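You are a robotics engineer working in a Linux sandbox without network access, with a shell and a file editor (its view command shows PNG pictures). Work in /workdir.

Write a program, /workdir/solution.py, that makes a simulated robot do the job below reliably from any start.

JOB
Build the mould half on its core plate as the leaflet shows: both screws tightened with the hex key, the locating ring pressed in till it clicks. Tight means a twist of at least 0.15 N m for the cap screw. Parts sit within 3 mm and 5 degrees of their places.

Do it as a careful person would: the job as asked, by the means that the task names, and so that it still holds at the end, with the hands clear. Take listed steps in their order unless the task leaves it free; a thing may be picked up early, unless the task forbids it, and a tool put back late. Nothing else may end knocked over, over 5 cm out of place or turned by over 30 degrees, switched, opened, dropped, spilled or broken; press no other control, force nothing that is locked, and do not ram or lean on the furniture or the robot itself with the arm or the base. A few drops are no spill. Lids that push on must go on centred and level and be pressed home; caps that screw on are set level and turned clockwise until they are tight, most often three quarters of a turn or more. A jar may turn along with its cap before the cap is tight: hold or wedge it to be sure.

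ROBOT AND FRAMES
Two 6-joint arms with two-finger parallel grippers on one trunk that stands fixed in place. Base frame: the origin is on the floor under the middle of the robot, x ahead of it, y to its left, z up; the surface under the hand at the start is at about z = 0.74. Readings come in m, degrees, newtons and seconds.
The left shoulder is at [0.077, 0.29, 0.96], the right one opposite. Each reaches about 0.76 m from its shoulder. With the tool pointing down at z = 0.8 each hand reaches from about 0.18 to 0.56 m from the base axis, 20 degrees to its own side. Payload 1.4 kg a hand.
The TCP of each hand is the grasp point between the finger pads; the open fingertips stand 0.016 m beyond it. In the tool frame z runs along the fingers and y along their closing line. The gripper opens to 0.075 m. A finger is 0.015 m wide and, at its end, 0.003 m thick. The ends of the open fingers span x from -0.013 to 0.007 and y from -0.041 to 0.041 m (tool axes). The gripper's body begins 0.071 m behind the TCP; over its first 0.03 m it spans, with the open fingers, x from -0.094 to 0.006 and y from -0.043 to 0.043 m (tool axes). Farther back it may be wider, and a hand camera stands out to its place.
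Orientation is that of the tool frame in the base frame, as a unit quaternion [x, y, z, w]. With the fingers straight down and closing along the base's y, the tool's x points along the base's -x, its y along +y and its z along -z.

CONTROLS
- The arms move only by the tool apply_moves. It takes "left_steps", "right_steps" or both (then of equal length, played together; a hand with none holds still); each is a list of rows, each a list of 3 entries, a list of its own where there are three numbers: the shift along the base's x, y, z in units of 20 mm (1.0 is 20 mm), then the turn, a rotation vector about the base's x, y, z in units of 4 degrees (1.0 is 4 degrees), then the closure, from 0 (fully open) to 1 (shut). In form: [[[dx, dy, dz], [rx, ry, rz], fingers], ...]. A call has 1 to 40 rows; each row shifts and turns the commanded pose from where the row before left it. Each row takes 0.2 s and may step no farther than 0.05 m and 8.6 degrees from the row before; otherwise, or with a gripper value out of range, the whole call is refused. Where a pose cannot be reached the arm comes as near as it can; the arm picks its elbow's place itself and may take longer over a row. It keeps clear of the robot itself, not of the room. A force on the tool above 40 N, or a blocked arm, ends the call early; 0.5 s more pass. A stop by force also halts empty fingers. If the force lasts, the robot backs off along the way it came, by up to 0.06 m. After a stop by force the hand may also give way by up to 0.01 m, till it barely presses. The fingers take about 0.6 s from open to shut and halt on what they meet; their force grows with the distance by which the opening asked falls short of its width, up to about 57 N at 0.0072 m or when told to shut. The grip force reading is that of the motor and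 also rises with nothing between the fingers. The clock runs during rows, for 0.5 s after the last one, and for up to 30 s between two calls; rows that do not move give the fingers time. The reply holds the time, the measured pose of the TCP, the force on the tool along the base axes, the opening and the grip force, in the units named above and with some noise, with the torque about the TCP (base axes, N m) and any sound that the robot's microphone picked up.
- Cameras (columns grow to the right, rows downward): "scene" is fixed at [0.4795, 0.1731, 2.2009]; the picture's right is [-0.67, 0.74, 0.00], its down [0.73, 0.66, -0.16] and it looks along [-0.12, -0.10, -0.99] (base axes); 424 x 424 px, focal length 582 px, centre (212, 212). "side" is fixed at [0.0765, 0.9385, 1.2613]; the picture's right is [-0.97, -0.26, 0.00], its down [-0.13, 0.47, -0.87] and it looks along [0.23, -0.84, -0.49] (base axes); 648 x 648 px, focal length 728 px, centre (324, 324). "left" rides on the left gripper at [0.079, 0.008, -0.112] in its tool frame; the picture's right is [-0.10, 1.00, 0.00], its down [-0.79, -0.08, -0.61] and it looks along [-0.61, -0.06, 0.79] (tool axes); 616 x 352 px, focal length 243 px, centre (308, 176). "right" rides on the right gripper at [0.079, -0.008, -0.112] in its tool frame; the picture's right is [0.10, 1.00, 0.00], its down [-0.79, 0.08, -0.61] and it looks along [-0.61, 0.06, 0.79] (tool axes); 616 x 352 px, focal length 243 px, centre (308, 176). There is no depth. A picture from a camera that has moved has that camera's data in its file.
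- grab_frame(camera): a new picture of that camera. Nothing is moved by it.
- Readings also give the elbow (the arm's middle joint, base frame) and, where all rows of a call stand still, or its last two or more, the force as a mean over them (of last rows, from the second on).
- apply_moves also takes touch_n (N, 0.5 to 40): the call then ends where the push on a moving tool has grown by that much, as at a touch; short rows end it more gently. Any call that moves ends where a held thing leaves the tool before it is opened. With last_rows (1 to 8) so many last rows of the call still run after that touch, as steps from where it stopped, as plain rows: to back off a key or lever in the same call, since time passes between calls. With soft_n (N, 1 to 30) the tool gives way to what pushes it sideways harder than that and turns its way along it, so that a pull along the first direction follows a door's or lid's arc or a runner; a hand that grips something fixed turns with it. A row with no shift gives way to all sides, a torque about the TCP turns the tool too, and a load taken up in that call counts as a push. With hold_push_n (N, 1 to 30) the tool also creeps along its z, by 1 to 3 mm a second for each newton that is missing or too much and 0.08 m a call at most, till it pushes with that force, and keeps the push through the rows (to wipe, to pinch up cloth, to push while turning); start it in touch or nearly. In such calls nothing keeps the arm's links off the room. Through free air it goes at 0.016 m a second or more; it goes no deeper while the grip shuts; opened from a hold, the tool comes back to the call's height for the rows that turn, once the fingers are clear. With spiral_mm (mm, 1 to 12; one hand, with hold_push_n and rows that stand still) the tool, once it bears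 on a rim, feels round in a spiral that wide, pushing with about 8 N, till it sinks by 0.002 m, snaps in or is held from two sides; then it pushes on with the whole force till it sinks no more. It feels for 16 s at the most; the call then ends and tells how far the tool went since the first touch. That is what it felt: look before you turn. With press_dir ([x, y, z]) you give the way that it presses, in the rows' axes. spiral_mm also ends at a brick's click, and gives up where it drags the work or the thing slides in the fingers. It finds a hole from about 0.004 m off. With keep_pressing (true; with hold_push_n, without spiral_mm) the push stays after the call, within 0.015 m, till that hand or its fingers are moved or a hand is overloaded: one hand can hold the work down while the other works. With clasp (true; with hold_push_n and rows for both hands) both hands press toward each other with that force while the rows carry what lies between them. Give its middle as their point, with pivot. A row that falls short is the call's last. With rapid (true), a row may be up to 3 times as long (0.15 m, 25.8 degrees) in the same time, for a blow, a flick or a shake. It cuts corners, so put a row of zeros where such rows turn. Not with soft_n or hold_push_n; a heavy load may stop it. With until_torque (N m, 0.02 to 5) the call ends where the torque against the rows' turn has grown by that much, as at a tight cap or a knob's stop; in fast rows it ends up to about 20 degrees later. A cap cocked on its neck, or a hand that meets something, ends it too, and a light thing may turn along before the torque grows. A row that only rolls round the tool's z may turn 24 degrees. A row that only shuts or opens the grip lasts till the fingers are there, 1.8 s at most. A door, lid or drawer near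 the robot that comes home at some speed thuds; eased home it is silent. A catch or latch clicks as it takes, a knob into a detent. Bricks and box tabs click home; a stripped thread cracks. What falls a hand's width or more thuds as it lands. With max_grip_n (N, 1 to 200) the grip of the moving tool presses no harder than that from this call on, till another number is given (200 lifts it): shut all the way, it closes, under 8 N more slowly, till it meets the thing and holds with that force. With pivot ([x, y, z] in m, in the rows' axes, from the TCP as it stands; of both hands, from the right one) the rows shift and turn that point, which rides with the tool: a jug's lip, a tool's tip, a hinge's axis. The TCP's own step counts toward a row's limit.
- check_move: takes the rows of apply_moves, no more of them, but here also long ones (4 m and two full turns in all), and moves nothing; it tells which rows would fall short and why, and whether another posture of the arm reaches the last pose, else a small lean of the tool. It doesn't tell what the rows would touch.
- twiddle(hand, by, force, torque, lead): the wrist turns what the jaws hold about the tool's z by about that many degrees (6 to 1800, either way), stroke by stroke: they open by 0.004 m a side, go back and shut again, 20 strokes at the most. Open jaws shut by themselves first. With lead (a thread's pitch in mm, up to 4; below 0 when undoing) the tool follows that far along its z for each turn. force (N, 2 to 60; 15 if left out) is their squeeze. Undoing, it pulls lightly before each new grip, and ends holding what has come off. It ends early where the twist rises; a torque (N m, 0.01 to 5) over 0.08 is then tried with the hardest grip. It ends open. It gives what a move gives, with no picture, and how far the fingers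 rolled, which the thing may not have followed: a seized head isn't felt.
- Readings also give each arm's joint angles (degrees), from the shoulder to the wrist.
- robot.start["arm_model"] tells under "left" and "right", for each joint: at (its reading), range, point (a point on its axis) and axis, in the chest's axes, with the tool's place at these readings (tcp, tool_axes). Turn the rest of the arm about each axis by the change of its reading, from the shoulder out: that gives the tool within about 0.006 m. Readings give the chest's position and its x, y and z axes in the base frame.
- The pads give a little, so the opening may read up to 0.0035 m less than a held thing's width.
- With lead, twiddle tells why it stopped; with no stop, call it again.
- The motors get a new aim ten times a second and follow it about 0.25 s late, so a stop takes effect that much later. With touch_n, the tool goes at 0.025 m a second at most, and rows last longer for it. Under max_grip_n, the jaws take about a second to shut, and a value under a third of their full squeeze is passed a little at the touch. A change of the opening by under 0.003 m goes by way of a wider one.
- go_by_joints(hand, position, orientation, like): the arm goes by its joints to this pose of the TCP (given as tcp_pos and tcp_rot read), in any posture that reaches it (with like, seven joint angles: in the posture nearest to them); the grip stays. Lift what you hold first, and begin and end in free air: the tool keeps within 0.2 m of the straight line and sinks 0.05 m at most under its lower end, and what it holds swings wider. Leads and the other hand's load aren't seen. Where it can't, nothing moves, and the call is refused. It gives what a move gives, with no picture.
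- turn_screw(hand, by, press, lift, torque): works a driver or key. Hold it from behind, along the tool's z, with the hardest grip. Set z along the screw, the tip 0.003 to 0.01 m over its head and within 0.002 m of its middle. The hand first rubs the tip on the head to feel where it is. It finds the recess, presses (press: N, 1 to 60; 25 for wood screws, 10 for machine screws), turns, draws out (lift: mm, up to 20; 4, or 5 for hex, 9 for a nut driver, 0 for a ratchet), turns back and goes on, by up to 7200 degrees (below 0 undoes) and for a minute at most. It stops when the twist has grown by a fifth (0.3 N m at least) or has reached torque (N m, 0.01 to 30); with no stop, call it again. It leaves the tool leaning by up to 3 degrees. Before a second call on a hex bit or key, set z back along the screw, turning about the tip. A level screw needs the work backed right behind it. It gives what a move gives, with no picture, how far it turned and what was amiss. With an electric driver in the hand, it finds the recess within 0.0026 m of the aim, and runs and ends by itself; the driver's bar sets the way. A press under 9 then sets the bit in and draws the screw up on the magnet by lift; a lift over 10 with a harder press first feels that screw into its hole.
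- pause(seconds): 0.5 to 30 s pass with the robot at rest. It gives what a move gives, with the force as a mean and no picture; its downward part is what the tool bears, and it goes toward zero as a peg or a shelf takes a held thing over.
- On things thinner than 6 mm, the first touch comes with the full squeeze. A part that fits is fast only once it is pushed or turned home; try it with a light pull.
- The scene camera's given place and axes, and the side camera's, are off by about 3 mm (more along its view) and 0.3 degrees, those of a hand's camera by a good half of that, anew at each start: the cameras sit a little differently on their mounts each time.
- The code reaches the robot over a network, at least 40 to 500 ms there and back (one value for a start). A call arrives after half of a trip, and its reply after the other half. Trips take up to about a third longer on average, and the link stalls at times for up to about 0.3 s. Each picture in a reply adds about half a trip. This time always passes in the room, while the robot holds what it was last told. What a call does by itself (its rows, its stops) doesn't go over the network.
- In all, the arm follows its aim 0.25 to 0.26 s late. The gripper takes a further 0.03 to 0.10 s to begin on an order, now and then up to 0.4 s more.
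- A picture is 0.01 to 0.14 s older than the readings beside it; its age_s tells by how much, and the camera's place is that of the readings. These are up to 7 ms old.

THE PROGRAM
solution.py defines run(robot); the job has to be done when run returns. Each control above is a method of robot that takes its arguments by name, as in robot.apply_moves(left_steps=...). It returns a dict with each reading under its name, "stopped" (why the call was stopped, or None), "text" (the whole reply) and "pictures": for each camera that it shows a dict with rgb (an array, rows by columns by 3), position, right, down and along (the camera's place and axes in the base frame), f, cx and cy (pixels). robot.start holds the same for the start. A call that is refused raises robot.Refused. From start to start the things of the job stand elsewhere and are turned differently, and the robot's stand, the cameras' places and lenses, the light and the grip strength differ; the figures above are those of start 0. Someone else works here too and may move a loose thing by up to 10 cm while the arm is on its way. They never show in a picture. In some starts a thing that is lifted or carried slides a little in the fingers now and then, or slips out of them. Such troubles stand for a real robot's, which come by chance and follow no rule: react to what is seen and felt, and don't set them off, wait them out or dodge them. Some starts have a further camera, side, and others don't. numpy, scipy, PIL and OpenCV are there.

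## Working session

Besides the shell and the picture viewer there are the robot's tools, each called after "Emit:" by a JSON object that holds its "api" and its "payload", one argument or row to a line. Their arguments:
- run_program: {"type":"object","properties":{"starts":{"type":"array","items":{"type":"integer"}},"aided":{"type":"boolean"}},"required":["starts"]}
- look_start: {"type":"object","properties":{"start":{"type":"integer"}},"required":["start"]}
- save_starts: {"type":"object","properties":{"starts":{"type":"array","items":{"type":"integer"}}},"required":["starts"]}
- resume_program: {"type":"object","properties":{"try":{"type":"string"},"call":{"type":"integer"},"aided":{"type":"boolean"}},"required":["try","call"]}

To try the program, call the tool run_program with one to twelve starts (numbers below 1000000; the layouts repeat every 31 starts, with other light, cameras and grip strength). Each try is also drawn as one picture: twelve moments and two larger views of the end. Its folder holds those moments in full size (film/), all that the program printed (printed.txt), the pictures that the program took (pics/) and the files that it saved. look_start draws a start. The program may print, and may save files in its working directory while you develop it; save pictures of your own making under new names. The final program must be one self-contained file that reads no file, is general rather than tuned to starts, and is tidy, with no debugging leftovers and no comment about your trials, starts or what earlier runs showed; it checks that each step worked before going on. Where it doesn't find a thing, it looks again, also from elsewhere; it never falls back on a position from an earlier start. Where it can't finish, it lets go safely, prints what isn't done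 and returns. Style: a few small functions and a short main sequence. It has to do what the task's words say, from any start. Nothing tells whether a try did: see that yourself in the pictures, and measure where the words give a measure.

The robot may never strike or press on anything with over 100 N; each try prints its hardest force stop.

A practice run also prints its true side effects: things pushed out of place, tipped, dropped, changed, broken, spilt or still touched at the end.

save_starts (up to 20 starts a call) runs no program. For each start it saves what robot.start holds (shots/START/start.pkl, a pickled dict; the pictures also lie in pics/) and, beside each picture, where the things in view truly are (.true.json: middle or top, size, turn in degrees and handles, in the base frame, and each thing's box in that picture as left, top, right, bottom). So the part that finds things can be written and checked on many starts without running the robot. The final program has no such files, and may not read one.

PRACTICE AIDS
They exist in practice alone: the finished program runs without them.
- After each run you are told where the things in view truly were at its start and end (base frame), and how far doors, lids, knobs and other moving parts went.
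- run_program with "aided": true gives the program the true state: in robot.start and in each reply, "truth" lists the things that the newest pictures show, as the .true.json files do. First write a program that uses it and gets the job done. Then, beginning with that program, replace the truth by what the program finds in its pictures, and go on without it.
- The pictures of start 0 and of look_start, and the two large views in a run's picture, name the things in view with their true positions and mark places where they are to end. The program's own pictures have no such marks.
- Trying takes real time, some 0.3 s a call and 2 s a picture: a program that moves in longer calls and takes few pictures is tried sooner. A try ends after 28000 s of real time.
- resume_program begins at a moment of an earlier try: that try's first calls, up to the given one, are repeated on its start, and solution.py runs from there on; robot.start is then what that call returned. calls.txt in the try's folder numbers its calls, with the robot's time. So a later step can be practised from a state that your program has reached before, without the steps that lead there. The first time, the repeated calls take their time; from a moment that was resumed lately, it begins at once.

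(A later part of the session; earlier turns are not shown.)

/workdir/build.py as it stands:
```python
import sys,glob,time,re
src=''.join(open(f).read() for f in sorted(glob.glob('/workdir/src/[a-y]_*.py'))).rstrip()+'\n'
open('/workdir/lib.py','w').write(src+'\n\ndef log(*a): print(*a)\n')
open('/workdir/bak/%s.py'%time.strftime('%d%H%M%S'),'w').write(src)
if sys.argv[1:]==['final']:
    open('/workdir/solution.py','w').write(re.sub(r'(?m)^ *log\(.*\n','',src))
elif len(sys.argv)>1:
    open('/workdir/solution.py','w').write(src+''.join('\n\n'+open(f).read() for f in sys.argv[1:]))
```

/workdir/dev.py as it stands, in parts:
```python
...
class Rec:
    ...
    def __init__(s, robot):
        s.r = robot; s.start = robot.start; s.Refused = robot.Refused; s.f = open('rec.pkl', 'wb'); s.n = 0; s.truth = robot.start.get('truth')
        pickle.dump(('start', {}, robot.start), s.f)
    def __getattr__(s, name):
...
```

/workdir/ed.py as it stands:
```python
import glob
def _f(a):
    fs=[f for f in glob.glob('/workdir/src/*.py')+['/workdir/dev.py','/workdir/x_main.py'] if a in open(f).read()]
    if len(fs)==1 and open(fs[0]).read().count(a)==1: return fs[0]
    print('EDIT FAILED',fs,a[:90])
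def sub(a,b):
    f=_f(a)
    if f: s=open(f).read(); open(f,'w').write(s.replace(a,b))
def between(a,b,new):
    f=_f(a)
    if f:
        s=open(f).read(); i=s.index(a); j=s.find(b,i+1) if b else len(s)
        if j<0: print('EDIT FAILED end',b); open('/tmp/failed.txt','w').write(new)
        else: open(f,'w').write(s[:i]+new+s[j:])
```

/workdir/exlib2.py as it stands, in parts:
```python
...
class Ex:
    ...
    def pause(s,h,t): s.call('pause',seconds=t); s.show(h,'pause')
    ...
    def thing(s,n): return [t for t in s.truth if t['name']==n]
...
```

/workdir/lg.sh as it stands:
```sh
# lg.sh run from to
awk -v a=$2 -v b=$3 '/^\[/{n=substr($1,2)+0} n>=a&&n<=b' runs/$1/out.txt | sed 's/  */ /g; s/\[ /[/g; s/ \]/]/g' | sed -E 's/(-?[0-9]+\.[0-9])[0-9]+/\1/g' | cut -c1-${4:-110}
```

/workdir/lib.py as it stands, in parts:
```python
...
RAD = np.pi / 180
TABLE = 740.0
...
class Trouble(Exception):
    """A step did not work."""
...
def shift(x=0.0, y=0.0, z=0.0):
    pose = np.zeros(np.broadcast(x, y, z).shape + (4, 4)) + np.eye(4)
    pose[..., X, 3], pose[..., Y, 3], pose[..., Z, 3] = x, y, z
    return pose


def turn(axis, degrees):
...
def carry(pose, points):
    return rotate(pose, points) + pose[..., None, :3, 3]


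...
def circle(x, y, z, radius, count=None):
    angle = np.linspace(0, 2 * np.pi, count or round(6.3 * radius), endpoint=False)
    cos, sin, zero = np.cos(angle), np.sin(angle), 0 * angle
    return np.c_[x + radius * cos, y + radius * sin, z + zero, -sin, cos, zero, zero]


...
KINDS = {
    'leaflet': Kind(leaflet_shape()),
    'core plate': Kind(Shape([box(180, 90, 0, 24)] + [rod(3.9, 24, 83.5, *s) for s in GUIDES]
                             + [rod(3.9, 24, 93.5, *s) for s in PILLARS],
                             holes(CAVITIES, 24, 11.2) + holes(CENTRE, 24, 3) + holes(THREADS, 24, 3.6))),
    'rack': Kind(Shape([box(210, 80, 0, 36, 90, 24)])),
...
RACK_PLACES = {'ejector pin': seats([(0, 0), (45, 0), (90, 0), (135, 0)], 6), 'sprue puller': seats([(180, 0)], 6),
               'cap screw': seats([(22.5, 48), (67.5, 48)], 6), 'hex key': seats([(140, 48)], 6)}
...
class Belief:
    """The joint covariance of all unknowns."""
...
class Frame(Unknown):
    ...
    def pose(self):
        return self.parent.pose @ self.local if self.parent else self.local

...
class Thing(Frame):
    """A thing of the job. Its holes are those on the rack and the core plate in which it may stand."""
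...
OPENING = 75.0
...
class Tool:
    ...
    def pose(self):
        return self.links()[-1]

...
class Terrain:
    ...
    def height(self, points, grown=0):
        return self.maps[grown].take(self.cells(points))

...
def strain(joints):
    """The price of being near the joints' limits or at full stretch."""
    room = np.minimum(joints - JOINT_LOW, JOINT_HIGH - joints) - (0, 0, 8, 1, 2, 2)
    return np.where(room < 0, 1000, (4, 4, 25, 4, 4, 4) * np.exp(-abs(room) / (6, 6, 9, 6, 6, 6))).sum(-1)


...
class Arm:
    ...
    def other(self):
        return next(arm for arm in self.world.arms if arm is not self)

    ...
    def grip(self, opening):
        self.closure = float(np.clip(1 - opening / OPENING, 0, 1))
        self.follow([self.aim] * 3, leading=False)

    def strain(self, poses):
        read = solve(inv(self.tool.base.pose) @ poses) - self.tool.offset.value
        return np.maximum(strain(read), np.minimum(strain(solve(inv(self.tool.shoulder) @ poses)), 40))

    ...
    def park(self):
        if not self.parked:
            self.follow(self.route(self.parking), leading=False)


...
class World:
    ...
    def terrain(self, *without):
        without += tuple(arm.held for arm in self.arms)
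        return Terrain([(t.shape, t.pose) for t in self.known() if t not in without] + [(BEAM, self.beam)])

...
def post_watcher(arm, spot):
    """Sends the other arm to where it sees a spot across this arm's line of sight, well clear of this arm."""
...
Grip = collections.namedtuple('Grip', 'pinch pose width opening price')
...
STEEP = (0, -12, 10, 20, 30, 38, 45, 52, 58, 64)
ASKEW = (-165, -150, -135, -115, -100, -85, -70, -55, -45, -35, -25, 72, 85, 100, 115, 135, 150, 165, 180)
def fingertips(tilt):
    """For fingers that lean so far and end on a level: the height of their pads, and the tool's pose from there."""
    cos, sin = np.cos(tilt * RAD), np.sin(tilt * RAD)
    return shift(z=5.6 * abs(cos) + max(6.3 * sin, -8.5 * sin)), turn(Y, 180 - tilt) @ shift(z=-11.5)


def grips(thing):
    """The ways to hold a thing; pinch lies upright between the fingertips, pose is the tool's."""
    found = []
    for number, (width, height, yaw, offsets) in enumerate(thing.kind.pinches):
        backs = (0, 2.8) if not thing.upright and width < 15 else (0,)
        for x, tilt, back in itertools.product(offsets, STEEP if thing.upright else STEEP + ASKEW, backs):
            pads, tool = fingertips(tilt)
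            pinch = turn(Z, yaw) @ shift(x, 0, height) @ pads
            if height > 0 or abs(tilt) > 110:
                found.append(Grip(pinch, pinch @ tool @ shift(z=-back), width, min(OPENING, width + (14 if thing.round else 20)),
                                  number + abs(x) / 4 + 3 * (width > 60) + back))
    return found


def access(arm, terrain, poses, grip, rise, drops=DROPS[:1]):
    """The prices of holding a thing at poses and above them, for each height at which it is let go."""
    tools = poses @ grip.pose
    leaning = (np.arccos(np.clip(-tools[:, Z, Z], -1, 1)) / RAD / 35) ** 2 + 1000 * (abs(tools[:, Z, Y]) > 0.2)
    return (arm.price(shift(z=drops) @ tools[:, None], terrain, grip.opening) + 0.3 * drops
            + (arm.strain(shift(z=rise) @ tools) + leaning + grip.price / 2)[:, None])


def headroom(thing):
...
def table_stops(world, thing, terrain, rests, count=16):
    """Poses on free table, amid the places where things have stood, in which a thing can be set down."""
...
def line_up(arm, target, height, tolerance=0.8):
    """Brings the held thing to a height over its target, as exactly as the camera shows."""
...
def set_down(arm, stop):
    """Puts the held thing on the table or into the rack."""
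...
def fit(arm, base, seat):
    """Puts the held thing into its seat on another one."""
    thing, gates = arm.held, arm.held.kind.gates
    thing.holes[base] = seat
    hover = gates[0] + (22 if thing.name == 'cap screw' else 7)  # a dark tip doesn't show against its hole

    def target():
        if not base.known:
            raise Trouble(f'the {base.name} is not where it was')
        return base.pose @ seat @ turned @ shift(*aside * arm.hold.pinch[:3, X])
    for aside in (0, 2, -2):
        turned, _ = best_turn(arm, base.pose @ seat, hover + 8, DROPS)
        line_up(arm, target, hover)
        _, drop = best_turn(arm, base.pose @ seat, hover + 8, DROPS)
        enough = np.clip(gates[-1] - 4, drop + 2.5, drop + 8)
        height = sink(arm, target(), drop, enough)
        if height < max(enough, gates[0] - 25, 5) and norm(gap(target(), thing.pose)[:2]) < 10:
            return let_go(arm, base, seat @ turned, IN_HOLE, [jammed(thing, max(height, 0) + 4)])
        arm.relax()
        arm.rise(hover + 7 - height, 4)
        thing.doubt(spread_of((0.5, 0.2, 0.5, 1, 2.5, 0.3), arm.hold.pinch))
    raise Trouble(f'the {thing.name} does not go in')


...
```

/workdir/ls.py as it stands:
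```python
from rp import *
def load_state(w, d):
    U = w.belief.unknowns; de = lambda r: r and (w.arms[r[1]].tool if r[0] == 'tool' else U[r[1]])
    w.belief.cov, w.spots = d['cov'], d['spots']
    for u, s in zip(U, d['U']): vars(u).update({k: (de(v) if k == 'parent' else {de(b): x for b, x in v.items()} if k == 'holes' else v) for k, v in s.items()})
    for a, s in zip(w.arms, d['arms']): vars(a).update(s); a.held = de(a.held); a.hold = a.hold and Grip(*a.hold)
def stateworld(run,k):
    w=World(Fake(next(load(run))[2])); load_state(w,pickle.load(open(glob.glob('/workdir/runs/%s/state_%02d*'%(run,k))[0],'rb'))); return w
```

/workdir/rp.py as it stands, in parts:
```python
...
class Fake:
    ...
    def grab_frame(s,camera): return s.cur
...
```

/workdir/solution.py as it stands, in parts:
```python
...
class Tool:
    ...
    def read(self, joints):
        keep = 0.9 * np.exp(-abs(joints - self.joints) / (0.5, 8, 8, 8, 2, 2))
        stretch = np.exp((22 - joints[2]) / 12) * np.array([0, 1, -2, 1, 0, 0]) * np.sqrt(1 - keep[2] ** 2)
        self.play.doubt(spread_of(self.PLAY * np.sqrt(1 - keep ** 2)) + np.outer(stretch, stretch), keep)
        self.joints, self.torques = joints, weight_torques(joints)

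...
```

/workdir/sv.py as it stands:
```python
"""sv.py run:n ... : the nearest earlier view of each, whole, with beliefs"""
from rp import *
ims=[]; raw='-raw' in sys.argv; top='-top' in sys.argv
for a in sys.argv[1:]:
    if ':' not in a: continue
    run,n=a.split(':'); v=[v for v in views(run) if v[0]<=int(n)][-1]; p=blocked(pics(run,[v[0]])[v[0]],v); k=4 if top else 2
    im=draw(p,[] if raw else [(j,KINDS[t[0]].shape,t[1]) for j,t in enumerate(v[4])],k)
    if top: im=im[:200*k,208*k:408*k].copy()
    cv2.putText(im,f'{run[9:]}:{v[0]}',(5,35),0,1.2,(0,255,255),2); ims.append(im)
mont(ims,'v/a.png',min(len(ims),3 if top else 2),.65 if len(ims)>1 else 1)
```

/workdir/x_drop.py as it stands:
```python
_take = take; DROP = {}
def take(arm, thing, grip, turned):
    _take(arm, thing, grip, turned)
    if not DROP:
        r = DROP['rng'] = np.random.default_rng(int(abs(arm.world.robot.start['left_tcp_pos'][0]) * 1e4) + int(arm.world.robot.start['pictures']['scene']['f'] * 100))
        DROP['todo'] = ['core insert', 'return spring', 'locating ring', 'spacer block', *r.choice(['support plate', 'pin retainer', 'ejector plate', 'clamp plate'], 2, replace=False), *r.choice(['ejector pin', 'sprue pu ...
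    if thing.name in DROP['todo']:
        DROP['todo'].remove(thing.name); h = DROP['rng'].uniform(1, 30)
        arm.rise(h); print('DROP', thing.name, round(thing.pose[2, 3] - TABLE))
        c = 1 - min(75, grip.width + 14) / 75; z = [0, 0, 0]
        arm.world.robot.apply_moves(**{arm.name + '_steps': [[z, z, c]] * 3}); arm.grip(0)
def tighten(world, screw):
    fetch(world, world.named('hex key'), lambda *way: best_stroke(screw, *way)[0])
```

View /workdir/v/a.png

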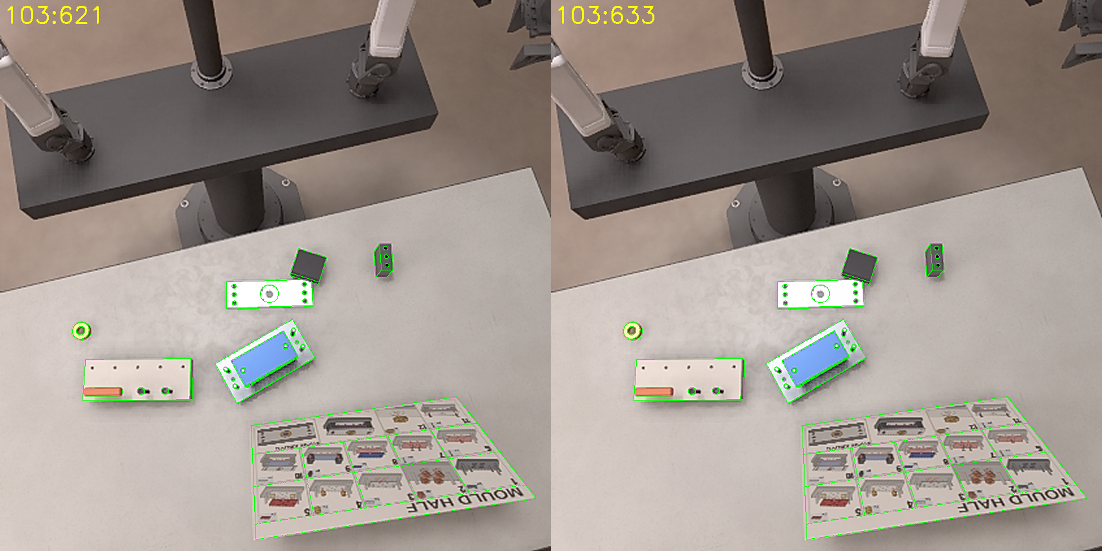

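```bash
cd /workdir && cat > /tmp/e.py <<'E'
from ed import *
sub("""        backs = (0, 2.8) if not thing.upright and width < 15 else (0,)
        for x, tilt, back in itertools.product(offsets, STEEP if thing.upright else STEEP + ASKEW, backs):
            pads, tool = fingertips(tilt)
            pinch = turn(Z, yaw) @ shift(x, 0, height) @ pads
            if height > 0 or abs(tilt) > 110:
                found.append(Grip(pinch, pinch @ tool @ shift(z=-back), width, min(OPENING, width + (14 if thing.round else 20)),
                                  number + abs(x) / 4 + 3 * (width > 60) + back))
""","""        opening = min(OPENING, width + (14 if thing.round else 20))
        backs = (0, 2.8) if width < 15 else (0, 6) if thing.name == 'spacer block' else (0,)
        for x, tilt, back in itertools.product(offsets, *((STEEP, [0]) if thing.upright else (STEEP + ASKEW, backs))):
            pads, tool = fingertips(tilt)
            pinch, price = turn(Z, yaw) @ shift(x, 0, height) @ pads, number + abs(x) / 4 + 3 * (width > 60) + back
            if height > 0 or abs(tilt) > 110:
                found.append(Grip(pinch, pinch @ tool @ shift(z=-back), width, opening, price))
""")
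sub("""    tools = poses @ grip.pose
    leaning = (np.arccos(np.clip(-tools[:, Z, Z], -1, 1)) / RAD / 35) ** 2 + 1000 * (abs(tools[:, Z, Y]) > 0.2)
    return (arm.price(shift(z=drops) @ tools[:, None], terrain, grip.opening) + 0.3 * drops
            + (arm.strain(shift(z=rise) @ tools) + leaning + grip.price / 2)[:, None])
""","""    tools = poses @ grip.pose
    leaning = (np.arccos(np.clip(-tools[:, Z, Z], -1, 1)) / RAD / 35) ** 2 + 1000 * (abs(tools[:, Z, Y]) > 0.2)
    foot_unseen = (tools[:, Z, Z] > -0.4) & ((tools - poses)[:, Z, 3] > 62)
    return (arm.price(shift(z=drops) @ tools[:, None], terrain, grip.opening) + 0.3 * drops
            + (arm.strain(shift(z=rise) @ tools) + leaning + 20 * foot_unseen + grip.price / 2)[:, None])
""")
E
python /tmp/e.py; python build.py; ls runs/019_start93 | grep state | tr '\n' ' '; grep -n "cap screw" runs/019_start93/out.txt | head -20 | cut -c1-150
cat > t20.py <<'E'
from ls import *
for n in ('cap screw','ejector pin','sprue puller','spacer block','hex key'):
    t=Thing(Belief(),n,KINDS[n]); t.local=turn(Y,90)
    print(n,sorted({(round(np.degrees(np.arctan2(-g.pose[2,0],-g.pose[2,2]))),round(g.pose[2,3])) for g in grips(t) if abs(g.pose[2,2])<.45}))
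E
python t20.py
```

```text
state_01_29.pkl state_02_144.pkl state_03_166.pkl state_04_185.pkl state_05_205.pkl state_06_229.pkl state_07_268.pkl state_08_289.pkl state_09_310.pkl state_10_333.pkl state_11_357.pkl state_12_383.pkl state_13_405.pkl state_14_431.pkl state_15_467.pkl state_16_521.pkl state_17_543.pkl state_18_598.pkl state_19_944.pkl state_20_944.pkl state_21_945.pkl 261:[598] === STEP 19 install cap screw t=1375
262:[598] plan cap screw right tilt 30 x 0 w 12 price 1.8 take 0.8 use 0.9 
265:DROP cap screw 131
268:the cap screw slipped out of the fingers
269:[617]   found cap screw  [ 290.15 -158.68  743.59] 0.0 [0.89 1.   0.4 ]
270:[617] plan cap screw right tilt 85 x 0 w 12 price 7.9 take 0.5 use 1.8 
315:the cap screw does not go in
318:[694]   not cap screw rack [ 504.16 -162.81  746.01] 1.0 None
319:[694]   not cap screw core plate [476.09   7.98 763.52] 1.0 None
320:[694]   found cap screw  [402.4   -9.07 743.59] 0.0 [0.91 0.92 0.32]
322:[697] plan cap screw right tilt 85 x 0 w 12 price 8.4 take 0.1 use 2.4 
358:the cap screw does not go in
360:[766]   not cap screw rack [ 504.11 -162.79  746.02] 1.0 None
361:[766]   not cap screw core plate [476.1    7.55 763.53] 1.0 [0.27 0.32 7.3 ]
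362:[766]   found cap screw  [330.47  10.78 743.59] 0.0 [0.92 0.92 0.26]
364:[769] plan cap screw right tilt 85 x 0 w 12 price 8.8 take 0.1 use 2.8 
399:the cap screw does not go in
401:[838]   not cap screw rack [ 504.08 -162.77  746.02] 1.0 None
402:[838]   not cap screw core plate [475.98   7.13 763.52] 1.0 None
403:[838]   found cap screw  [428.78 -91.23 743.58] 0.0 [0.93 0.94 0.37]
cap screw [(-115, 81), (-115, 83), (-100, 84), (-100, 85), (-85, 87), (-85, 88), (-70, 91), (-70, 92), (64, 91), (64, 92), (72, 89), (72, 90), (85, 85), (100, 82), (100, 83), (115, 79), (115, 81)]
ejector pin [(-115, 62), (-115, 63), (-100, 64), (-100, 65), (-85, 67), (-85, 68), (-70, 71), (-70, 72), (64, 71), (64, 72), (72, 69), (72, 70), (85, 65), (85, 66), (100, 62), (100, 63), (115, 60), (115, 61)]
sprue puller [(-115, 50), (-115, 51), (-100, 52), (-100, 53), (-85, 55), (-85, 56), (-70, 59), (-70, 60), (64, 59), (64, 60), (72, 57), (72, 58), (85, 53), (85, 54), (100, 50), (100, 51), (115, 48), (115, 49)]
spacer block [(-115, 45), (-115, 47), (-115, 49), (-115, 51), (-100, 48), (-100, 49), (-100, 52), (-100, 53), (-85, 52), (-85, 56), (-70, 56), (-70, 58), (-70, 60), (-70, 62), (64, 55), (64, 58), (64, 59), (64, 62), (72, 53), (72, 55), (72, 57), (72, 59), (85, 50), (85, 54), (100, 46), (100, 47), (100, 50), (100, 51), (115, 43), (115, 45), (115, 47), (115, 49)]
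hex key [(-115, 69), (-115, 74), (-100, 71), (-100, 76), (-85, 74), (-85, 79), (-70, 78), (-70, 83), (64, 77), (64, 82), (72, 75), (72, 80), (85, 72), (85, 77), (100, 69), (100, 74), (115, 67), (115, 72)]
```

```bash
cd /workdir && cat > /tmp/e.py <<'E'
from ed import *
sub("""    foot_unseen = (tools[:, Z, Z] > -0.4) & ((tools - poses)[:, Z, 3] > 62)
""","")
sub(" + leaning + 20 * foot_unseen + "," + leaning + ")
sub("""        line_up(arm, target, hover)
        _, drop""","""        line_up(arm, target, hover)
        if arm.tool.pose[Z, Z] > -0.4 and thing.name in RACK_PLACES:  # a level hand's camera doesn't see the tip
            post_watcher(arm, thing.pose[:3, 3])
            line_up(arm, target, hover)
            arm.other.park()
        _, drop""")
E
python /tmp/e.py; python build.py; cat st.py; sh lg.sh 019_start93 617 694 | head -50
```

```text
import re,glob,sys,numpy as np
np.set_printoptions(precision=1,suppress=True,linewidth=170)
def vec(s): return np.array(s.replace(',',' ').split(),float)
def strokes(f):
    out=[]; cur={}; step=None; tilt=None
    for l in open(f):
        V=re.findall(r'\[([-\d\. e,+]+)\]',l)
        if 'STEP' in l: step=int(l.split()[3]); att=0
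        if 'plan hex key' in l: tilt=(l.split()[4],int(l.split()[6]),int(l.split()[10]))
        if '] stroke' in l: att+=1; span=int(l.split()[-1])
        if ' down ' in l: cur=dict(n=int(V[0]),down=vec(V[1]),T=[])
        if ' turned ' in l and cur: cur['T'].append((float(l.split()[2]),vec(V[1]),vec(V[3]),'stopped' in l))
        if 'STROKE' in l:
            w=l.split(); cur.update(step=step,att=att,count=int(w[2]),misses=int(w[3]),felt=vec(V[1]),screw=vec(V[-1]),tight=w[-1]=='True',tilt=tilt,span=span)
            z0=min(cur['down'][2],3)-1; cur['p60']=cur['T'][0][1][:3]+(0,0,z0)
            cur['pend']=cur['T'][1][1][:3]+(0,0,cur['T'][0][1][2]-1) if len(cur['T'])>1 and cur['T'][1][0]==span and not cur['T'][0][3] else None
            out.append(cur); cur={}
    return out
if __name__=='__main__':
  for f in sorted(glob.glob('runs/011*/out.txt')):
    for s in strokes(f):
        if s['att']==1 and s['count']==0: print('\n',f[14:-8],s['step'],s['tilt'],s['span'],end=': ')
        if s['att']==1 and s['count']<7:
            z=s['felt'][2]+s['screw'][2]
            print('%.0f>%.1f(%.0f,%.0f)'%(s['down'][2]+z,s['p60'][2]+z,*(s['p60']+s['felt'])[:2]),end=' ')
[617] found cap screw [290.1 -158.6 743.5] 0.0 [0.8 1. 0.4]
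[617] plan cap screw right tilt 85 x 0 w 12 price 7.9 take 0.5 use 1.8 
[624] width 11.7 [-0.0 0.5 -1.4 -0.0 0.0 0.1]
[626] hold True [0.9 0.7 6.9] [5.9 0.0 0.6 0.0 -4.3 -0.]
[628] hold True [0.8 0.7 1.0] [1.2 0.0 0.1 0.0 -0.8 -0.]
[630] hold True [0.8 0.7 0.4] [0.7 -0.0 0.0 -0. -0.5 -0.]
[633] sink to 71 [2.5 2.6 74.6 1.0 -0.6 0.0]
[634] wiggled [-0.2 1.0 74.7 0.5 -0.4 -0.0]
[635] sink to 68 [1.7 2.8 74.7 1.1 -0.9 -0.4]
[636] wiggled [0.6 1.8 74.7 0.6 -0.5 -0.0]
[637] sink to 68 [2.8 4.2 74.8 1.2 -0.9 -0.3]
[638] wiggled [-1. 1.4 74.9 0.3 0. 0.2]
[639] sink to 68 [2.0 3.6 75. 1.2 -0.8 -0.3]
[640] wiggled [0.9 1.7 75.1 0.5 -0.4 0.2]
[641] sink to 68 [1.7 2.8 74.7 1.0 -0.8 -0.3]
[642] wiggled [1.3 0.9 74.7 0.5 -0.4 0.0]
[646] hold True [0.8 0.7 0.1] [1.3 0.0 0.0 0.0 -0.9 0.]
[649] sink to 70 [2.3 1.6 74.3 0.7 -0.7 -0.0]
[650] wiggled [0.8 1.6 74.5 0.4 -0.3 -0.1]
[651] sink to 68 [2.7 2.8 74.4 0.8 -0.9 -0.3]
[652] wiggled [-0.5 1.4 74.5 0.3 -0.3 0.0]
[653] sink to 68 [1.5 3.8 74.4 1.1 -1.0 -0.3]
[654] wiggled [-0.0 2.5 74.7 0.7 -0.6 0.4]
[655] sink to 68 [1.5 3.6 74.5 1.1 -0.9 -0.1]
[656] wiggled [2.0 2.1 74.6 0.7 -0.6 0.4]
[657] sink to 68 [2.4 3.9 74.2 1.2 -0.8 -0.2]
[658] wiggled [1.4 1.4 75.1 1.0 -0.5 0.2]
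[663] sink to 70 [1.6 1.9 74.2 0.8 -0.5 -0.0]
[664] wiggled [-1.4 1.1 74.4 0.2 -0.2 0.1]
[665] sink to 68 [1.4 2.9 74.3 0.8 -0.8 -0.2]
[666] wiggled [-0.6 0.7 74.4 0.2 -0.3 0.3]
[667] sink to 68 [1.5 2.3 74.4 0.8 -0.9 -0.2]
[668] wiggled [0.4 1.5 74.4 0.7 -0.2 0.2]
[669] sink to 68 [1.7 2.5 74.8 1.1 -0.7 -0.3]
[670] wiggled [-0.7 1.0 74.3 0.3 -0.3 0.1]
[671] sink to 68 [2.3 2.0 74.3 1.0 -0.9 -0.0]
[672] wiggled [-0.7 -1.3 69.9 -0.2 0.1 0.5]
[673] sink to 56 [3.1 -0.8 69.5 1.0 -1.8 -1.4]
[674] wiggled [0.8 -0.7 69.7 0.0 -0.4 0.0]
[675] sink to 63 [2.0 -0.2 69.6 0.3 -1. -0.6]
[676] wiggled [1.3 -0.2 69.9 0.4 -0.6 0.1]
[677] sink to 63 [2.5 -0.3 69.8 0.5 -1.0 -0.7]
[678] wiggled [1.1 -0.6 70.1 0.2 -0.2 0.1]
[679] sink to 65 [1.3 -0.2 70.1 0.2 -0.5 -0.0]
[680] wiggled [0.9 -0.5 69.9 0.2 -0.4 -0.0]
[682] TROUBLE
the cap screw does not go in
[684] hold True [0.8 0.7 3.9] [-7.4 -0.7 -0.1 -0.4 4.6 -0.0]
[686] hold True [0.8 0.7 0.6] [-0.9 -0.0 -0.2 -0.0 0.4 0.]
[694] not cap screw rack [504.1 -162.8 746.0] 1.0 None
```

```bash
cd /workdir && grep -l "STATE" *.py; cat si.py | head -20
```

```text
solution.py
x_main.py
"""si.py PREFIX: where the key was when in, in the key's axes, per grip"""
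from rp import *
import re
for d in sorted(glob.glob(f'runs/{sys.argv[1]}*')):
    G=[]
    for l in open(d+'/out.txt'):
        if 'plan hex key' in l: g=l.split()[4][0]+l.split()[6]
        if '] stroke' in l: yaw=float(l.split()[3]); G.append((g,yaw,l.split()[4],{},{}))
        if 'in?' in l:
            v=np.array([float(x) for x in re.findall(r'-?\d+\.\d*',l.split('in?')[1])][:3]); n=l.split()[0]
            G[-1][3 if abs(v[2])<2.7 else 4][n]=v@turn(Z,yaw)[:3,:3]
    for g,yaw,span,I,O in G:
        I,O=np.array(list(I.values())).reshape(-1,3),np.array(list(O.values())).reshape(-1,3)
        print(d[9:],g,yaw,span,'in',len(I),*((I[0].round(1),I.mean(0).round(1),I.std(0).round(1)) if len(I) else ()),'out',len(O),*((O[:,2].mean().round(1),O[:,2].min().round(1),O[:,2].max().round(1)) if len(O) else ()))
```

```bash
cd /workdir && cat > rs.py <<'E'
"""rs.py RUN K : append the saved state to solution.py"""
import sys,glob,base64,zlib
f=glob.glob('/workdir/runs/%s/state_%02d*'%(sys.argv[1],int(sys.argv[2])))[0]; print(f)
open('/workdir/solution.py','a').write("\nimport base64,zlib\nSTATE=pickle.loads(zlib.decompress(base64.b64decode(%r)))\n"%base64.b64encode(zlib.compress(open(f,'rb').read())))
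E
sed "s/DROP\['todo'\] = .*/DROP['todo'] = ['cap screw']/" x_drop.py > x_drop2.py; python build.py dev.py x_drop2.py x_main.py; python rs.py 019_start93 18; sed -n 597,601p runs/019_start93/calls.txt | cut -c1-150; head -3 runs/019_start93/calls.txt | cut -c1-150
```

```text
/workdir/runs/019_start93/state_18_598.pkl
597 1374.8 s apply_moves
598 1375.1 s grab_frame
599 1381.1 s apply_moves
600 1385.5 s apply_moves
601 1385.9 s grab_frame
1 0.2 s grab_frame
2 6.8 s apply_moves
3 10.1 s apply_moves
```

Emit:
{"api": "resume_program", "payload": {
  "try": "019_start93",
  "call": 598,
  "aided": true
}}

```text
start 93: the program ran to its end; ended at 1375 s after 0 calls; force stops 0; side effects: none; picture: runs/020_start93/film.png
truly, at the start (base frame, m): core plate middle [0.466, 0.077, 0.787], turned 95.0 degrees; support plate middle [0.32, 0.463, 0.745], turned -77.0 degrees; pin retainer middle [0.243, 0.212, 0.746], turned -77.0 degrees; ejector plate middle [0.515, 0.346, 0.744], turned 170.0 degrees; clamp plate middle [0.355, -0.22, 0.746], turned -65.0 degrees; core insert middle [0.37, 0.152, 0.751], turned 92.0 degrees; ejector pin middle [0.452, -0.146, 0.78], turned -87.0 degrees; core insert middle [0.612, -0.23, 0.751], turned -140.0 degrees; ejector pin middle [0.454, -0.191, 0.78], turned -87.0 degrees; core insert middle [0.371, 0.017, 0.751], turned 2.0 degrees; ejector pin middle [0.456, -0.236, 0.78], turned -87.0 degrees; core insert middle [0.25, -0.232, 0.751], turned 61.0 degrees; ejector pin middle [0.458, -0.281, 0.78], turned -87.0 degrees; sprue puller middle [0.461, -0.326, 0.774], turned -87.0 degrees; return spring middle [0.224, 0.073, 0.753], turned -48.0 degrees; spacer block middle [0.349, 0.337, 0.771],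 turned 18.0 degrees
truly, at the end (base frame, m): core plate middle [0.466, 0.077, 0.787], turned 95.0 degrees; support plate middle [0.466, 0.077, 0.769], turned 95.0 degrees; pin retainer middle [0.466, 0.077, 0.806], turned -85.0 degrees; ejector plate middle [0.466, 0.077, 0.816], turned 95.0 degrees; clamp plate middle [0.466, 0.077, 0.832], turned -85.0 degrees; ejector pin middle [0.484, 0.061, 0.777], turned -116.0 degrees; core insert middle [0.484, 0.061, 0.752], turned 60.0 degrees; ejector pin middle [0.452, 0.058, 0.777], turned -130.0 degrees; core insert middle [0.481, 0.095, 0.752], turned 23.0 degrees; ejector pin middle [0.481, 0.095, 0.777], turned -130.0 degrees; ejector pin middle [0.449, 0.092, 0.777], turned -100.0 degrees; sprue puller middle [0.466, 0.077, 0.783], turned -99.0 degrees; spacer block middle [0.459, 0.15, 0.795], turned -85.0 degrees; spacer block middle [0.474, 0.003, 0.795], turned 96.0 degrees; cap screw middle [0.501, -0.167, 0.79], turned -87.0 degrees; cap screw middle [0.503, -0.212, 0.79], turned -87.0 degrees
```

```bash
cd /workdir && tail -8 runs/020_start93/out.txt | cut -c1-200
```

```text
         ~~~~^^^
  File "solution.py", line 1945, in run
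    world = World(robot)
  File "solution.py", line 1064, in __init__
    self.overhead = Frame(self.belief, (3, 3, 5, 0.3, 0.3, 0.3), Picture(robot.start['pictures']['scene']).told)
                                                                         ~~~~~~~~~~~~~~~~~~~~~~~^^^^^^^^^
KeyError: 'scene'
END calls 0 real 0 cpu 1
```

```bash
cd /workdir && python - <<'E'
from ed import *
sub("s.r = robot; s.start = robot.start;","s.r = robot; s.start = robot.start if 'scene' in robot.start['pictures'] else robot.grab_frame(camera='scene');")
sub("pickle.dump(('start', {}, robot.start), s.f)","pickle.dump(('start', {}, s.start), s.f)")
E
python build.py dev.py x_drop2.py x_main.py; python rs.py 019_start93 18
```

```text
/workdir/runs/019_start93/state_18_598.pkl
```

Emit:
{"api": "resume_program", "payload": {
  "try": "019_start93",
  "call": 598,
  "aided": true
}}

```text
start 93: the program ran to its end; ended at 1376 s after 1 calls; force stops 0; side effects: none; picture: runs/021_start93/film.png
truly, at the start (base frame, m): core plate middle [0.466, 0.077, 0.787], turned 95.0 degrees; support plate middle [0.32, 0.463, 0.745], turned -77.0 degrees; pin retainer middle [0.243, 0.212, 0.746], turned -77.0 degrees; ejector plate middle [0.515, 0.346, 0.744], turned 170.0 degrees; clamp plate middle [0.355, -0.22, 0.746], turned -65.0 degrees; core insert middle [0.37, 0.152, 0.751], turned 92.0 degrees; ejector pin middle [0.452, -0.146, 0.78], turned -87.0 degrees; core insert middle [0.612, -0.23, 0.751], turned -140.0 degrees; ejector pin middle [0.454, -0.191, 0.78], turned -87.0 degrees; core insert middle [0.371, 0.017, 0.751], turned 2.0 degrees; ejector pin middle [0.456, -0.236, 0.78], turned -87.0 degrees; core insert middle [0.25, -0.232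, 0.751], turned 61.0 degrees; ejector pin middle [0.458, -0.281, 0.78], turned -87.0 degrees; sprue puller middle [0.461, -0.326, 0.774], turned -87.0 degrees; return spring middle [0.224, 0.073, 0.753], turned -48.0 degrees; spacer block middle [0.349, 0.337, 0.771], turned 18.0 degrees
truly, at the end (base frame, m): core plate middle [0.466, 0.077, 0.787], turned 95.0 degrees; support plate middle [0.466, 0.077, 0.769], turned 95.0 degrees; pin retainer middle [0.466, 0.077, 0.806], turned -85.0 degrees; ejector plate middle [0.466, 0.077, 0.816], turned 95.0 degrees; clamp plate middle [0.466, 0.077, 0.832], turned -85.0 degrees; ejector pin middle [0.452, 0.058, 0.777], turned -130.0 degrees; ejector pin middle [0.449, 0.092, 0.777], turned -100.0 degrees; return spring middle [0.462, 0.122, 0.787], turned -100.0 degrees; spacer block middle [0.459, 0.15, 0.795], turned -85.0 degrees; spacer block middle [0.474, 0.003, 0.795], turned 96.0 degrees; cap screw middle [0.501, -0.167, 0.79], turned -87.0 degrees; cap screw middle [0.503, -0.212, 0.79], turned -87.0 degrees; locating ring middle [0.263, -0.002, 0.746], turned 142.0 degrees; leaflet middle [0.659, 0.028, 0.873], turned -88.0 degrees; pin holder middle [0.48, -0.235, 0.758], turned -87.0 degrees; t-handle hex key middle [0.507, -0.284, 0.79], turned -87.0 degrees
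```

```bash
cd /workdir && tail -8 runs/021_start93/out.txt | cut -c1-200
```

```text
  File "solution.py", line 848, in __init__
    self.note(world.robot.start)
    ~~~~~~~~~^^^^^^^^^^^^^^^^^^^
  File "solution.py", line 861, in note
    pose = shift(*np.multiply(reply[self.name + '_tcp_pos'], 1000) + self.bias)
                              ~~~~~^^^^^^^^^^^^^^^^^^^^^^^^
KeyError: 'left_tcp_pos'
END calls 0 real 1 cpu 0
```

```bash
cd /workdir && python - <<'E'
from ed import *
sub("else robot.grab_frame(camera='scene');","else {**robot.pause(seconds=0.5), 'pictures': robot.grab_frame(camera='scene')['pictures']};")
E
python build.py dev.py x_drop2.py x_main.py; python rs.py 019_start93 18
```

```text
/workdir/runs/019_start93/state_18_598.pkl
```

Emit:
{"api": "resume_program", "payload": {
  "try": "019_start93",
  "call": 598,
  "aided": true
}}

```text
start 93: the program ran to its end; ended at 1703 s after 149 calls; force stops 0; side effects: none; picture: runs/022_start93/film.png
truly, at the start (base frame, m): core plate middle [0.466, 0.077, 0.787], turned 95.0 degrees; support plate middle [0.32, 0.463, 0.745], turned -77.0 degrees; pin retainer middle [0.243, 0.212, 0.746], turned -77.0 degrees; ejector plate middle [0.515, 0.346, 0.744], turned 170.0 degrees; clamp plate middle [0.355, -0.22, 0.746], turned -65.0 degrees; core insert middle [0.37, 0.152, 0.751], turned 92.0 degrees; ejector pin middle [0.452, -0.146, 0.78], turned -87.0 degrees; core insert middle [0.612, -0.23, 0.751], turned -140.0 degrees; ejector pin middle [0.454, -0.191, 0.78], turned -87.0 degrees; core insert middle [0.371, 0.017, 0.751], turned 2.0 degrees; ejector pin middle [0.456, -0.236, 0.78], turned -87.0 degrees; core insert middle [0.25, -0.232, 0.751], turned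 61.0 degrees; ejector pin middle [0.458, -0.281, 0.78], turned -87.0 degrees; sprue puller middle [0.461, -0.326, 0.774], turned -87.0 degrees; return spring middle [0.224, 0.073, 0.753], turned -48.0 degrees; spacer block middle [0.349, 0.337, 0.771], turned 18.0 degrees
truly, at the end (base frame, m): core plate middle [0.466, 0.077, 0.787], turned 95.0 degrees; support plate middle [0.466, 0.077, 0.769], turned 95.0 degrees; pin retainer middle [0.466, 0.077, 0.806], turned -85.0 degrees; ejector plate middle [0.466, 0.077, 0.816], turned 95.0 degrees; clamp plate middle [0.466, 0.077, 0.832], turned -85.0 degrees; ejector pin middle [0.452, 0.058, 0.777], turned -130.0 degrees; ejector pin middle [0.449, 0.092, 0.777], turned -100.0 degrees; return spring middle [0.462, 0.122, 0.787], turned -100.0 degrees; spacer block middle [0.459, 0.15, 0.795], turned -85.0 degrees; spacer block middle [0.473, 0.003, 0.795], turned 96.0 degrees; cap screw middle [0.473, 0.003, 0.808], turned -100.0 degrees; cap screw middle [0.46, 0.15, 0.808], turned 2.0 degrees; locating ring middle [0.466, 0.077, 0.841], turned -4.0 degrees
```

```bash
cd /workdir && sh lg.sh 022_start93 0 80 130 | head -40
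```

```text
[0] === STEP 19 install cap screw t=1377
[0] plan cap screw right tilt 30 x 0 w 12 price 1.8 take 0.8 use 0.9 
[11] width 12.1 [0.3 -0.0 0.8 0.3 0.2 -0.1]
DROP cap screw 111
[16] SLIP [504.9 -163.0 853.2] None
[16] TROUBLE
the cap screw slipped out of the fingers
[22] found cap screw rack [504.2 -162.7 745.9] 1.0 [0.8 0.7 0.0]
[22] plan cap screw right tilt 30 x 0 w 12 price 3.5 take 0.8 use 2.4 
the cap screw is not where it was
[26] plan cap screw right tilt 38 x 0 w 12 price 3.0 take 1.2 use 1.6 
[32] width 11.9 [-0.6 1.1 -0.8 0.3 0.0 -0.1]
[34] hold True [0.8 0.8 2.2] [-0.3 -1.8 0.0 -1.1 0.0 0.0]
[41] sink to 74 [0.4 0.8 74.1 0.1 -0.0 0.1]
[42] sink to 68 [-0.3 0.9 68.1 0.1 -0.0 0.1]
[43] sink to 56 [0.1 0.9 56.1 0.0 0.0 0.0]
[44] sink to 31 [-0.1 0.7 30.9 0.1 -0.0 0.0]
[45] sink to 6 [-0.2 0.9 6.3 0.0 0.0 0.0]
[46] sink to -1 [-0.6 0.7 0.0 0.0 -0.0 0.1]
[50] left True [0.6 0.3 0.4] [-0.0 -0.0 0.0 0.0 -0.3 0.0]
[50] === STEP 20 install cap screw t=1488
[50] plan cap screw right tilt 45 x 0 w 12 price 4.0 take 1.7 use 0.4 
[58] width 11.7 [-0.0 0.4 0.1 -0.1 0.0 -0.0]
[67] sink to 71 [-0.1 0.7 73.3 -0.1 -0.1 -0.0]
[68] sink to 68 [-1.0 -0.0 67.6 -0.4 -0.0 -0.1]
[69] sink to 56 [-0.7 0.2 55.6 -0.3 0.0 -0.0]
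[70] sink to 31 [0.1 0.0 29.3 -0.2 0.1 -0.0]
[71] sink to 4 [0.5 0.3 4.6 -0.3 -0.0 -0.1]
[72] sink to -1 [-0.9 0.2 0.0 -0.3 0.1 -0.2]
[76] left True [0.7 0.3 0.9] [-0.0 0.0 0.0 -0.1 -0.4 0.]
[76] === STEP 21 tighten t=1542
[76] plan hex key right tilt 45 x 0 w 16 price 16.0 take 6.6 use 8.7 
```

```bash
cd /workdir && sed "s/DROP\['todo'\] = .*/DROP['todo'] = []/" x_drop.py > x_drop2.py; echo "CAP[0]=130" >> x_drop2.py; python build.py dev.py x_drop2.py x_main.py; python rs.py 019_start93 18
```

```text
/workdir/runs/019_start93/state_18_598.pkl
```

Emit:
{"api": "resume_program", "payload": {
  "try": "019_start93",
  "call": 617,
  "aided": true
}}

```text
start 93: the program ran to its end; ended at 1686 s after 121 calls; force stops 0; side effects: none; picture: runs/023_start93/film.png
truly, at the start (base frame, m): core plate middle [0.466, 0.077, 0.787], turned 95.0 degrees; support plate middle [0.32, 0.463, 0.745], turned -77.0 degrees; pin retainer middle [0.243, 0.212, 0.746], turned -77.0 degrees; ejector plate middle [0.515, 0.346, 0.744], turned 170.0 degrees; clamp plate middle [0.355, -0.22, 0.746], turned -65.0 degrees; core insert middle [0.37, 0.152, 0.751], turned 92.0 degrees; ejector pin middle [0.452, -0.146, 0.78], turned -87.0 degrees; core insert middle [0.612, -0.23, 0.751], turned -140.0 degrees; ejector pin middle [0.454, -0.191, 0.78], turned -87.0 degrees; core insert middle [0.371, 0.017, 0.751], turned 2.0 degrees; ejector pin middle [0.456, -0.236, 0.78], turned -87.0 degrees; core insert middle [0.25, -0.232, 0.751], turned 61.0 degrees; ejector pin middle [0.458, -0.281, 0.78], turned -87.0 degrees; sprue puller middle [0.461, -0.326, 0.774], turned -87.0 degrees; return spring middle [0.224, 0.073, 0.753], turned -48.0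 degrees; spacer block middle [0.349, 0.337, 0.771], turned 18.0 degrees
truly, at the end (base frame, m): core plate middle [0.466, 0.077, 0.787], turned 95.0 degrees; support plate middle [0.466, 0.077, 0.769], turned 95.0 degrees; pin retainer middle [0.466, 0.077, 0.806], turned -85.0 degrees; ejector plate middle [0.466, 0.077, 0.816], turned 95.0 degrees; clamp plate middle [0.466, 0.077, 0.832], turned -85.0 degrees; ejector pin middle [0.452, 0.058, 0.777], turned -130.0 degrees; ejector pin middle [0.449, 0.092, 0.777], turned -100.0 degrees; return spring middle [0.462, 0.122, 0.787], turned -100.0 degrees; spacer block middle [0.459, 0.15, 0.795], turned -85.0 degrees; spacer block middle [0.473, 0.003, 0.795], turned 96.0 degrees; cap screw middle [0.473, 0.003, 0.808], turned -100.0 degrees; cap screw middle [0.459, 0.15, 0.808], turned 2.0 degrees; locating ring middle [0.466, 0.077, 0.841], turned -5.0 degrees
```

```bash
cd /workdir && sh lg.sh 023_start93 0 100 150 | head -50
```

```text
[0] === STEP 19 install cap screw t=1422
[0] plan cap screw right tilt 30 x 0 w 12 price 1.8 take 0.8 use 0.9 
[3] confirm False [0.2 0.7 0.0] [-0. -0. 0. -0. -0. -0.]
[5] confirm False [0.2 0.7 0.0] [0.0 -0. 0. -0. -0. 0.]
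[7] width 11.3 [-0.9 0.7 -0.6 -0.0 0.1 -0.0]
[14] sink to 70 [-1.0 -0.6 68.3 0. 0.1 -0.0]
[15] sink to 56 [0.5 0.0 54.6 -0.0 -0.1 0.1]
[16] sink to 30 [-0.1 0.8 29.5 -0.0 -0.1 0.1]
[17] sink to 5 [-0.1 1.4 4.7 0.0 -0.0 0.1]
[18] sink to -1 [-0.8 1.3 -0.0 -0.0 -0.0 0.0]
[22] left True [0.7 0.3 0.4] [-0.0 -0.0 0.0 0. -0.3 0.]
[22] === STEP 20 install cap screw t=1473
[22] plan cap screw right tilt 45 x 0 w 12 price 4.0 take 1.7 use 0.4 
[29] width 11.8 [-0.5 -0.4 -1.7 0.1 0.2 0.1]
[38] sink to 71 [1.0 0.0 72.0 -0.1 -0.2 -0.0]
[39] sink to 67 [-0.4 1.0 66.7 -0.1 0.0 0.0]
[40] sink to 56 [-0.5 1.0 56.4 -0.1 0.1 0.0]
[41] sink to 31 [-0.7 1.3 31.6 -0.1 0.1 0.0]
[42] sink to 7 [0.0 1.1 6.4 -0.0 -0. 0.0]
[43] sink to -1 [-0.4 1.1 -0.1 -0.1 0.0 -0.0]
[47] left True [0.7 0.3 1.2] [-0.0 0.0 -0.0 -0.2 -0.5 0.]
[47] === STEP 21 tighten t=1525
[47] plan hex key right tilt 45 x 0 w 16 price 16.0 take 6.6 use 8.6 
[54] width 14.9 [-0.7 -0.5 0.1 0.0 -0.0 0.0]
[56] === STEP 22 tighten t=1544
[61] sink to 23 [0.3 0.7 21.7 0.1 0.0 0.0]
[62] sink to -1 [0.2 0.7 -0.5 0.0 -0.0 0.1]
[66] left True [0.9 0.7 1.4] [0.0 -0.1 -0.2 0.1 -0. -0.0]
[66] plan hex key right tilt 52 x 0 w 16 price 25.5 take 2.3 use 6.8 
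[72] width 15.2 [0.9 -0.3 -0.8 0.1 -0.0 -0.]
[74] === STEP 23 free_hands t=1583
[79] sink to 23 [0.0 0.8 22.3 0.0 -0.0 -0.1]
[80] sink to -1 [0.0 0.7 -0.1 0.1 0.1 -0.1]
[84] left True [0.8 0.7 1.7] [0.0 -0.2 -0.2 0.2 0.0 -0.2]
[84] === STEP 24 press_ring t=1602
[84] plan locating ring left tilt -12 x 0 w 36 price 1.6 take 0.2 use 1.0 
[93] width 34.2 [-1.1 0.4 -1.2 0.2 0.2 -0.0]
```

```bash
cd /workdir && python sv.py 023_start93:3 023_start93:5 023_start93:9 023_start93:13
```

```text
(no output)
```

View /workdir/v/a.png

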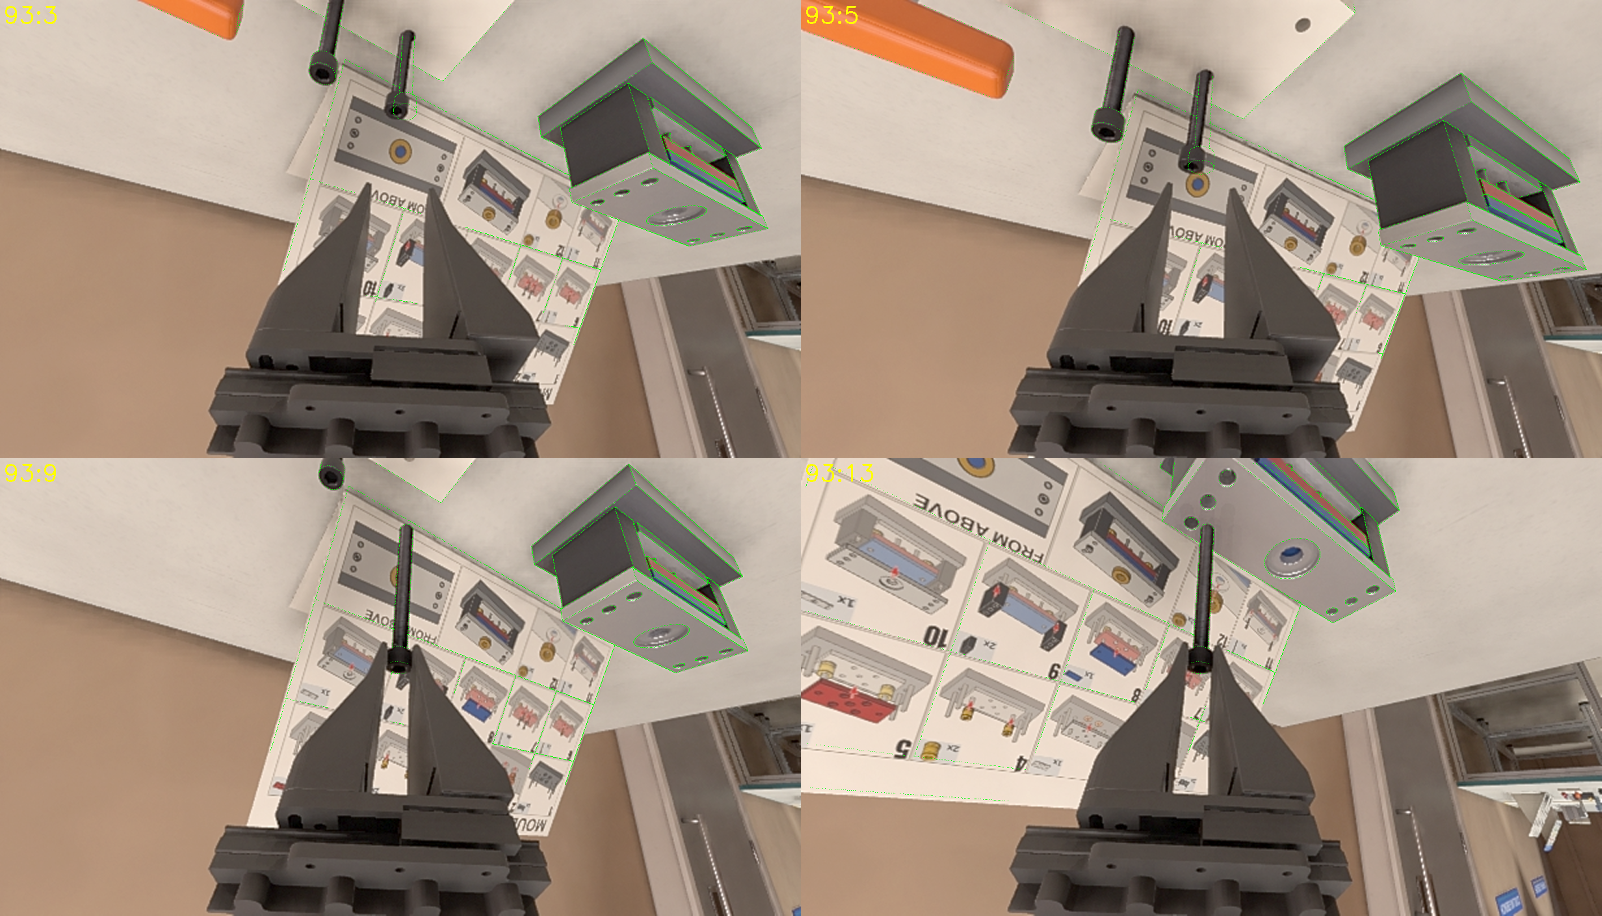

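```bash
cd /workdir && cat > x_drop2.py <<'E'
_take = take; _rs = rack_stops; _grips = grips; LAID = []
def rack_stops(world, thing): return []
def grips(thing):
    return [g for g in _grips(thing) if thing.upright or abs(g.pose[2, 2]) < 0.35]
def take(arm, thing, grip, turned):
    _take(arm, thing, grip, turned)
    if thing.name == 'cap screw' and thing not in LAID:
        LAID.append(thing); w = arm.world; ter = w.terrain()
        stops = table_stops(w, thing, ter, [np.eye(4)], 60)
        ring = np.c_[circle(0, 0, 0, 95, 40)[:, :3]]
        stops = [s for s in stops if (ter.height(carry(s, ring)) == TABLE).all() and s[0, 3] > 290] or stops
        stop = min(stops, key=lambda s: access(arm, ter, s @ thing.symmetries, arm.hold, 35).min())
        set_down(arm, stop); raise Trouble('laid')
def tighten(world, screw): raise KeyboardInterrupt
CAP[0] = 260
E
python build.py dev.py x_drop2.py x_main.py; python rs.py 019_start93 18
```

```text
/workdir/runs/019_start93/state_18_598.pkl
```

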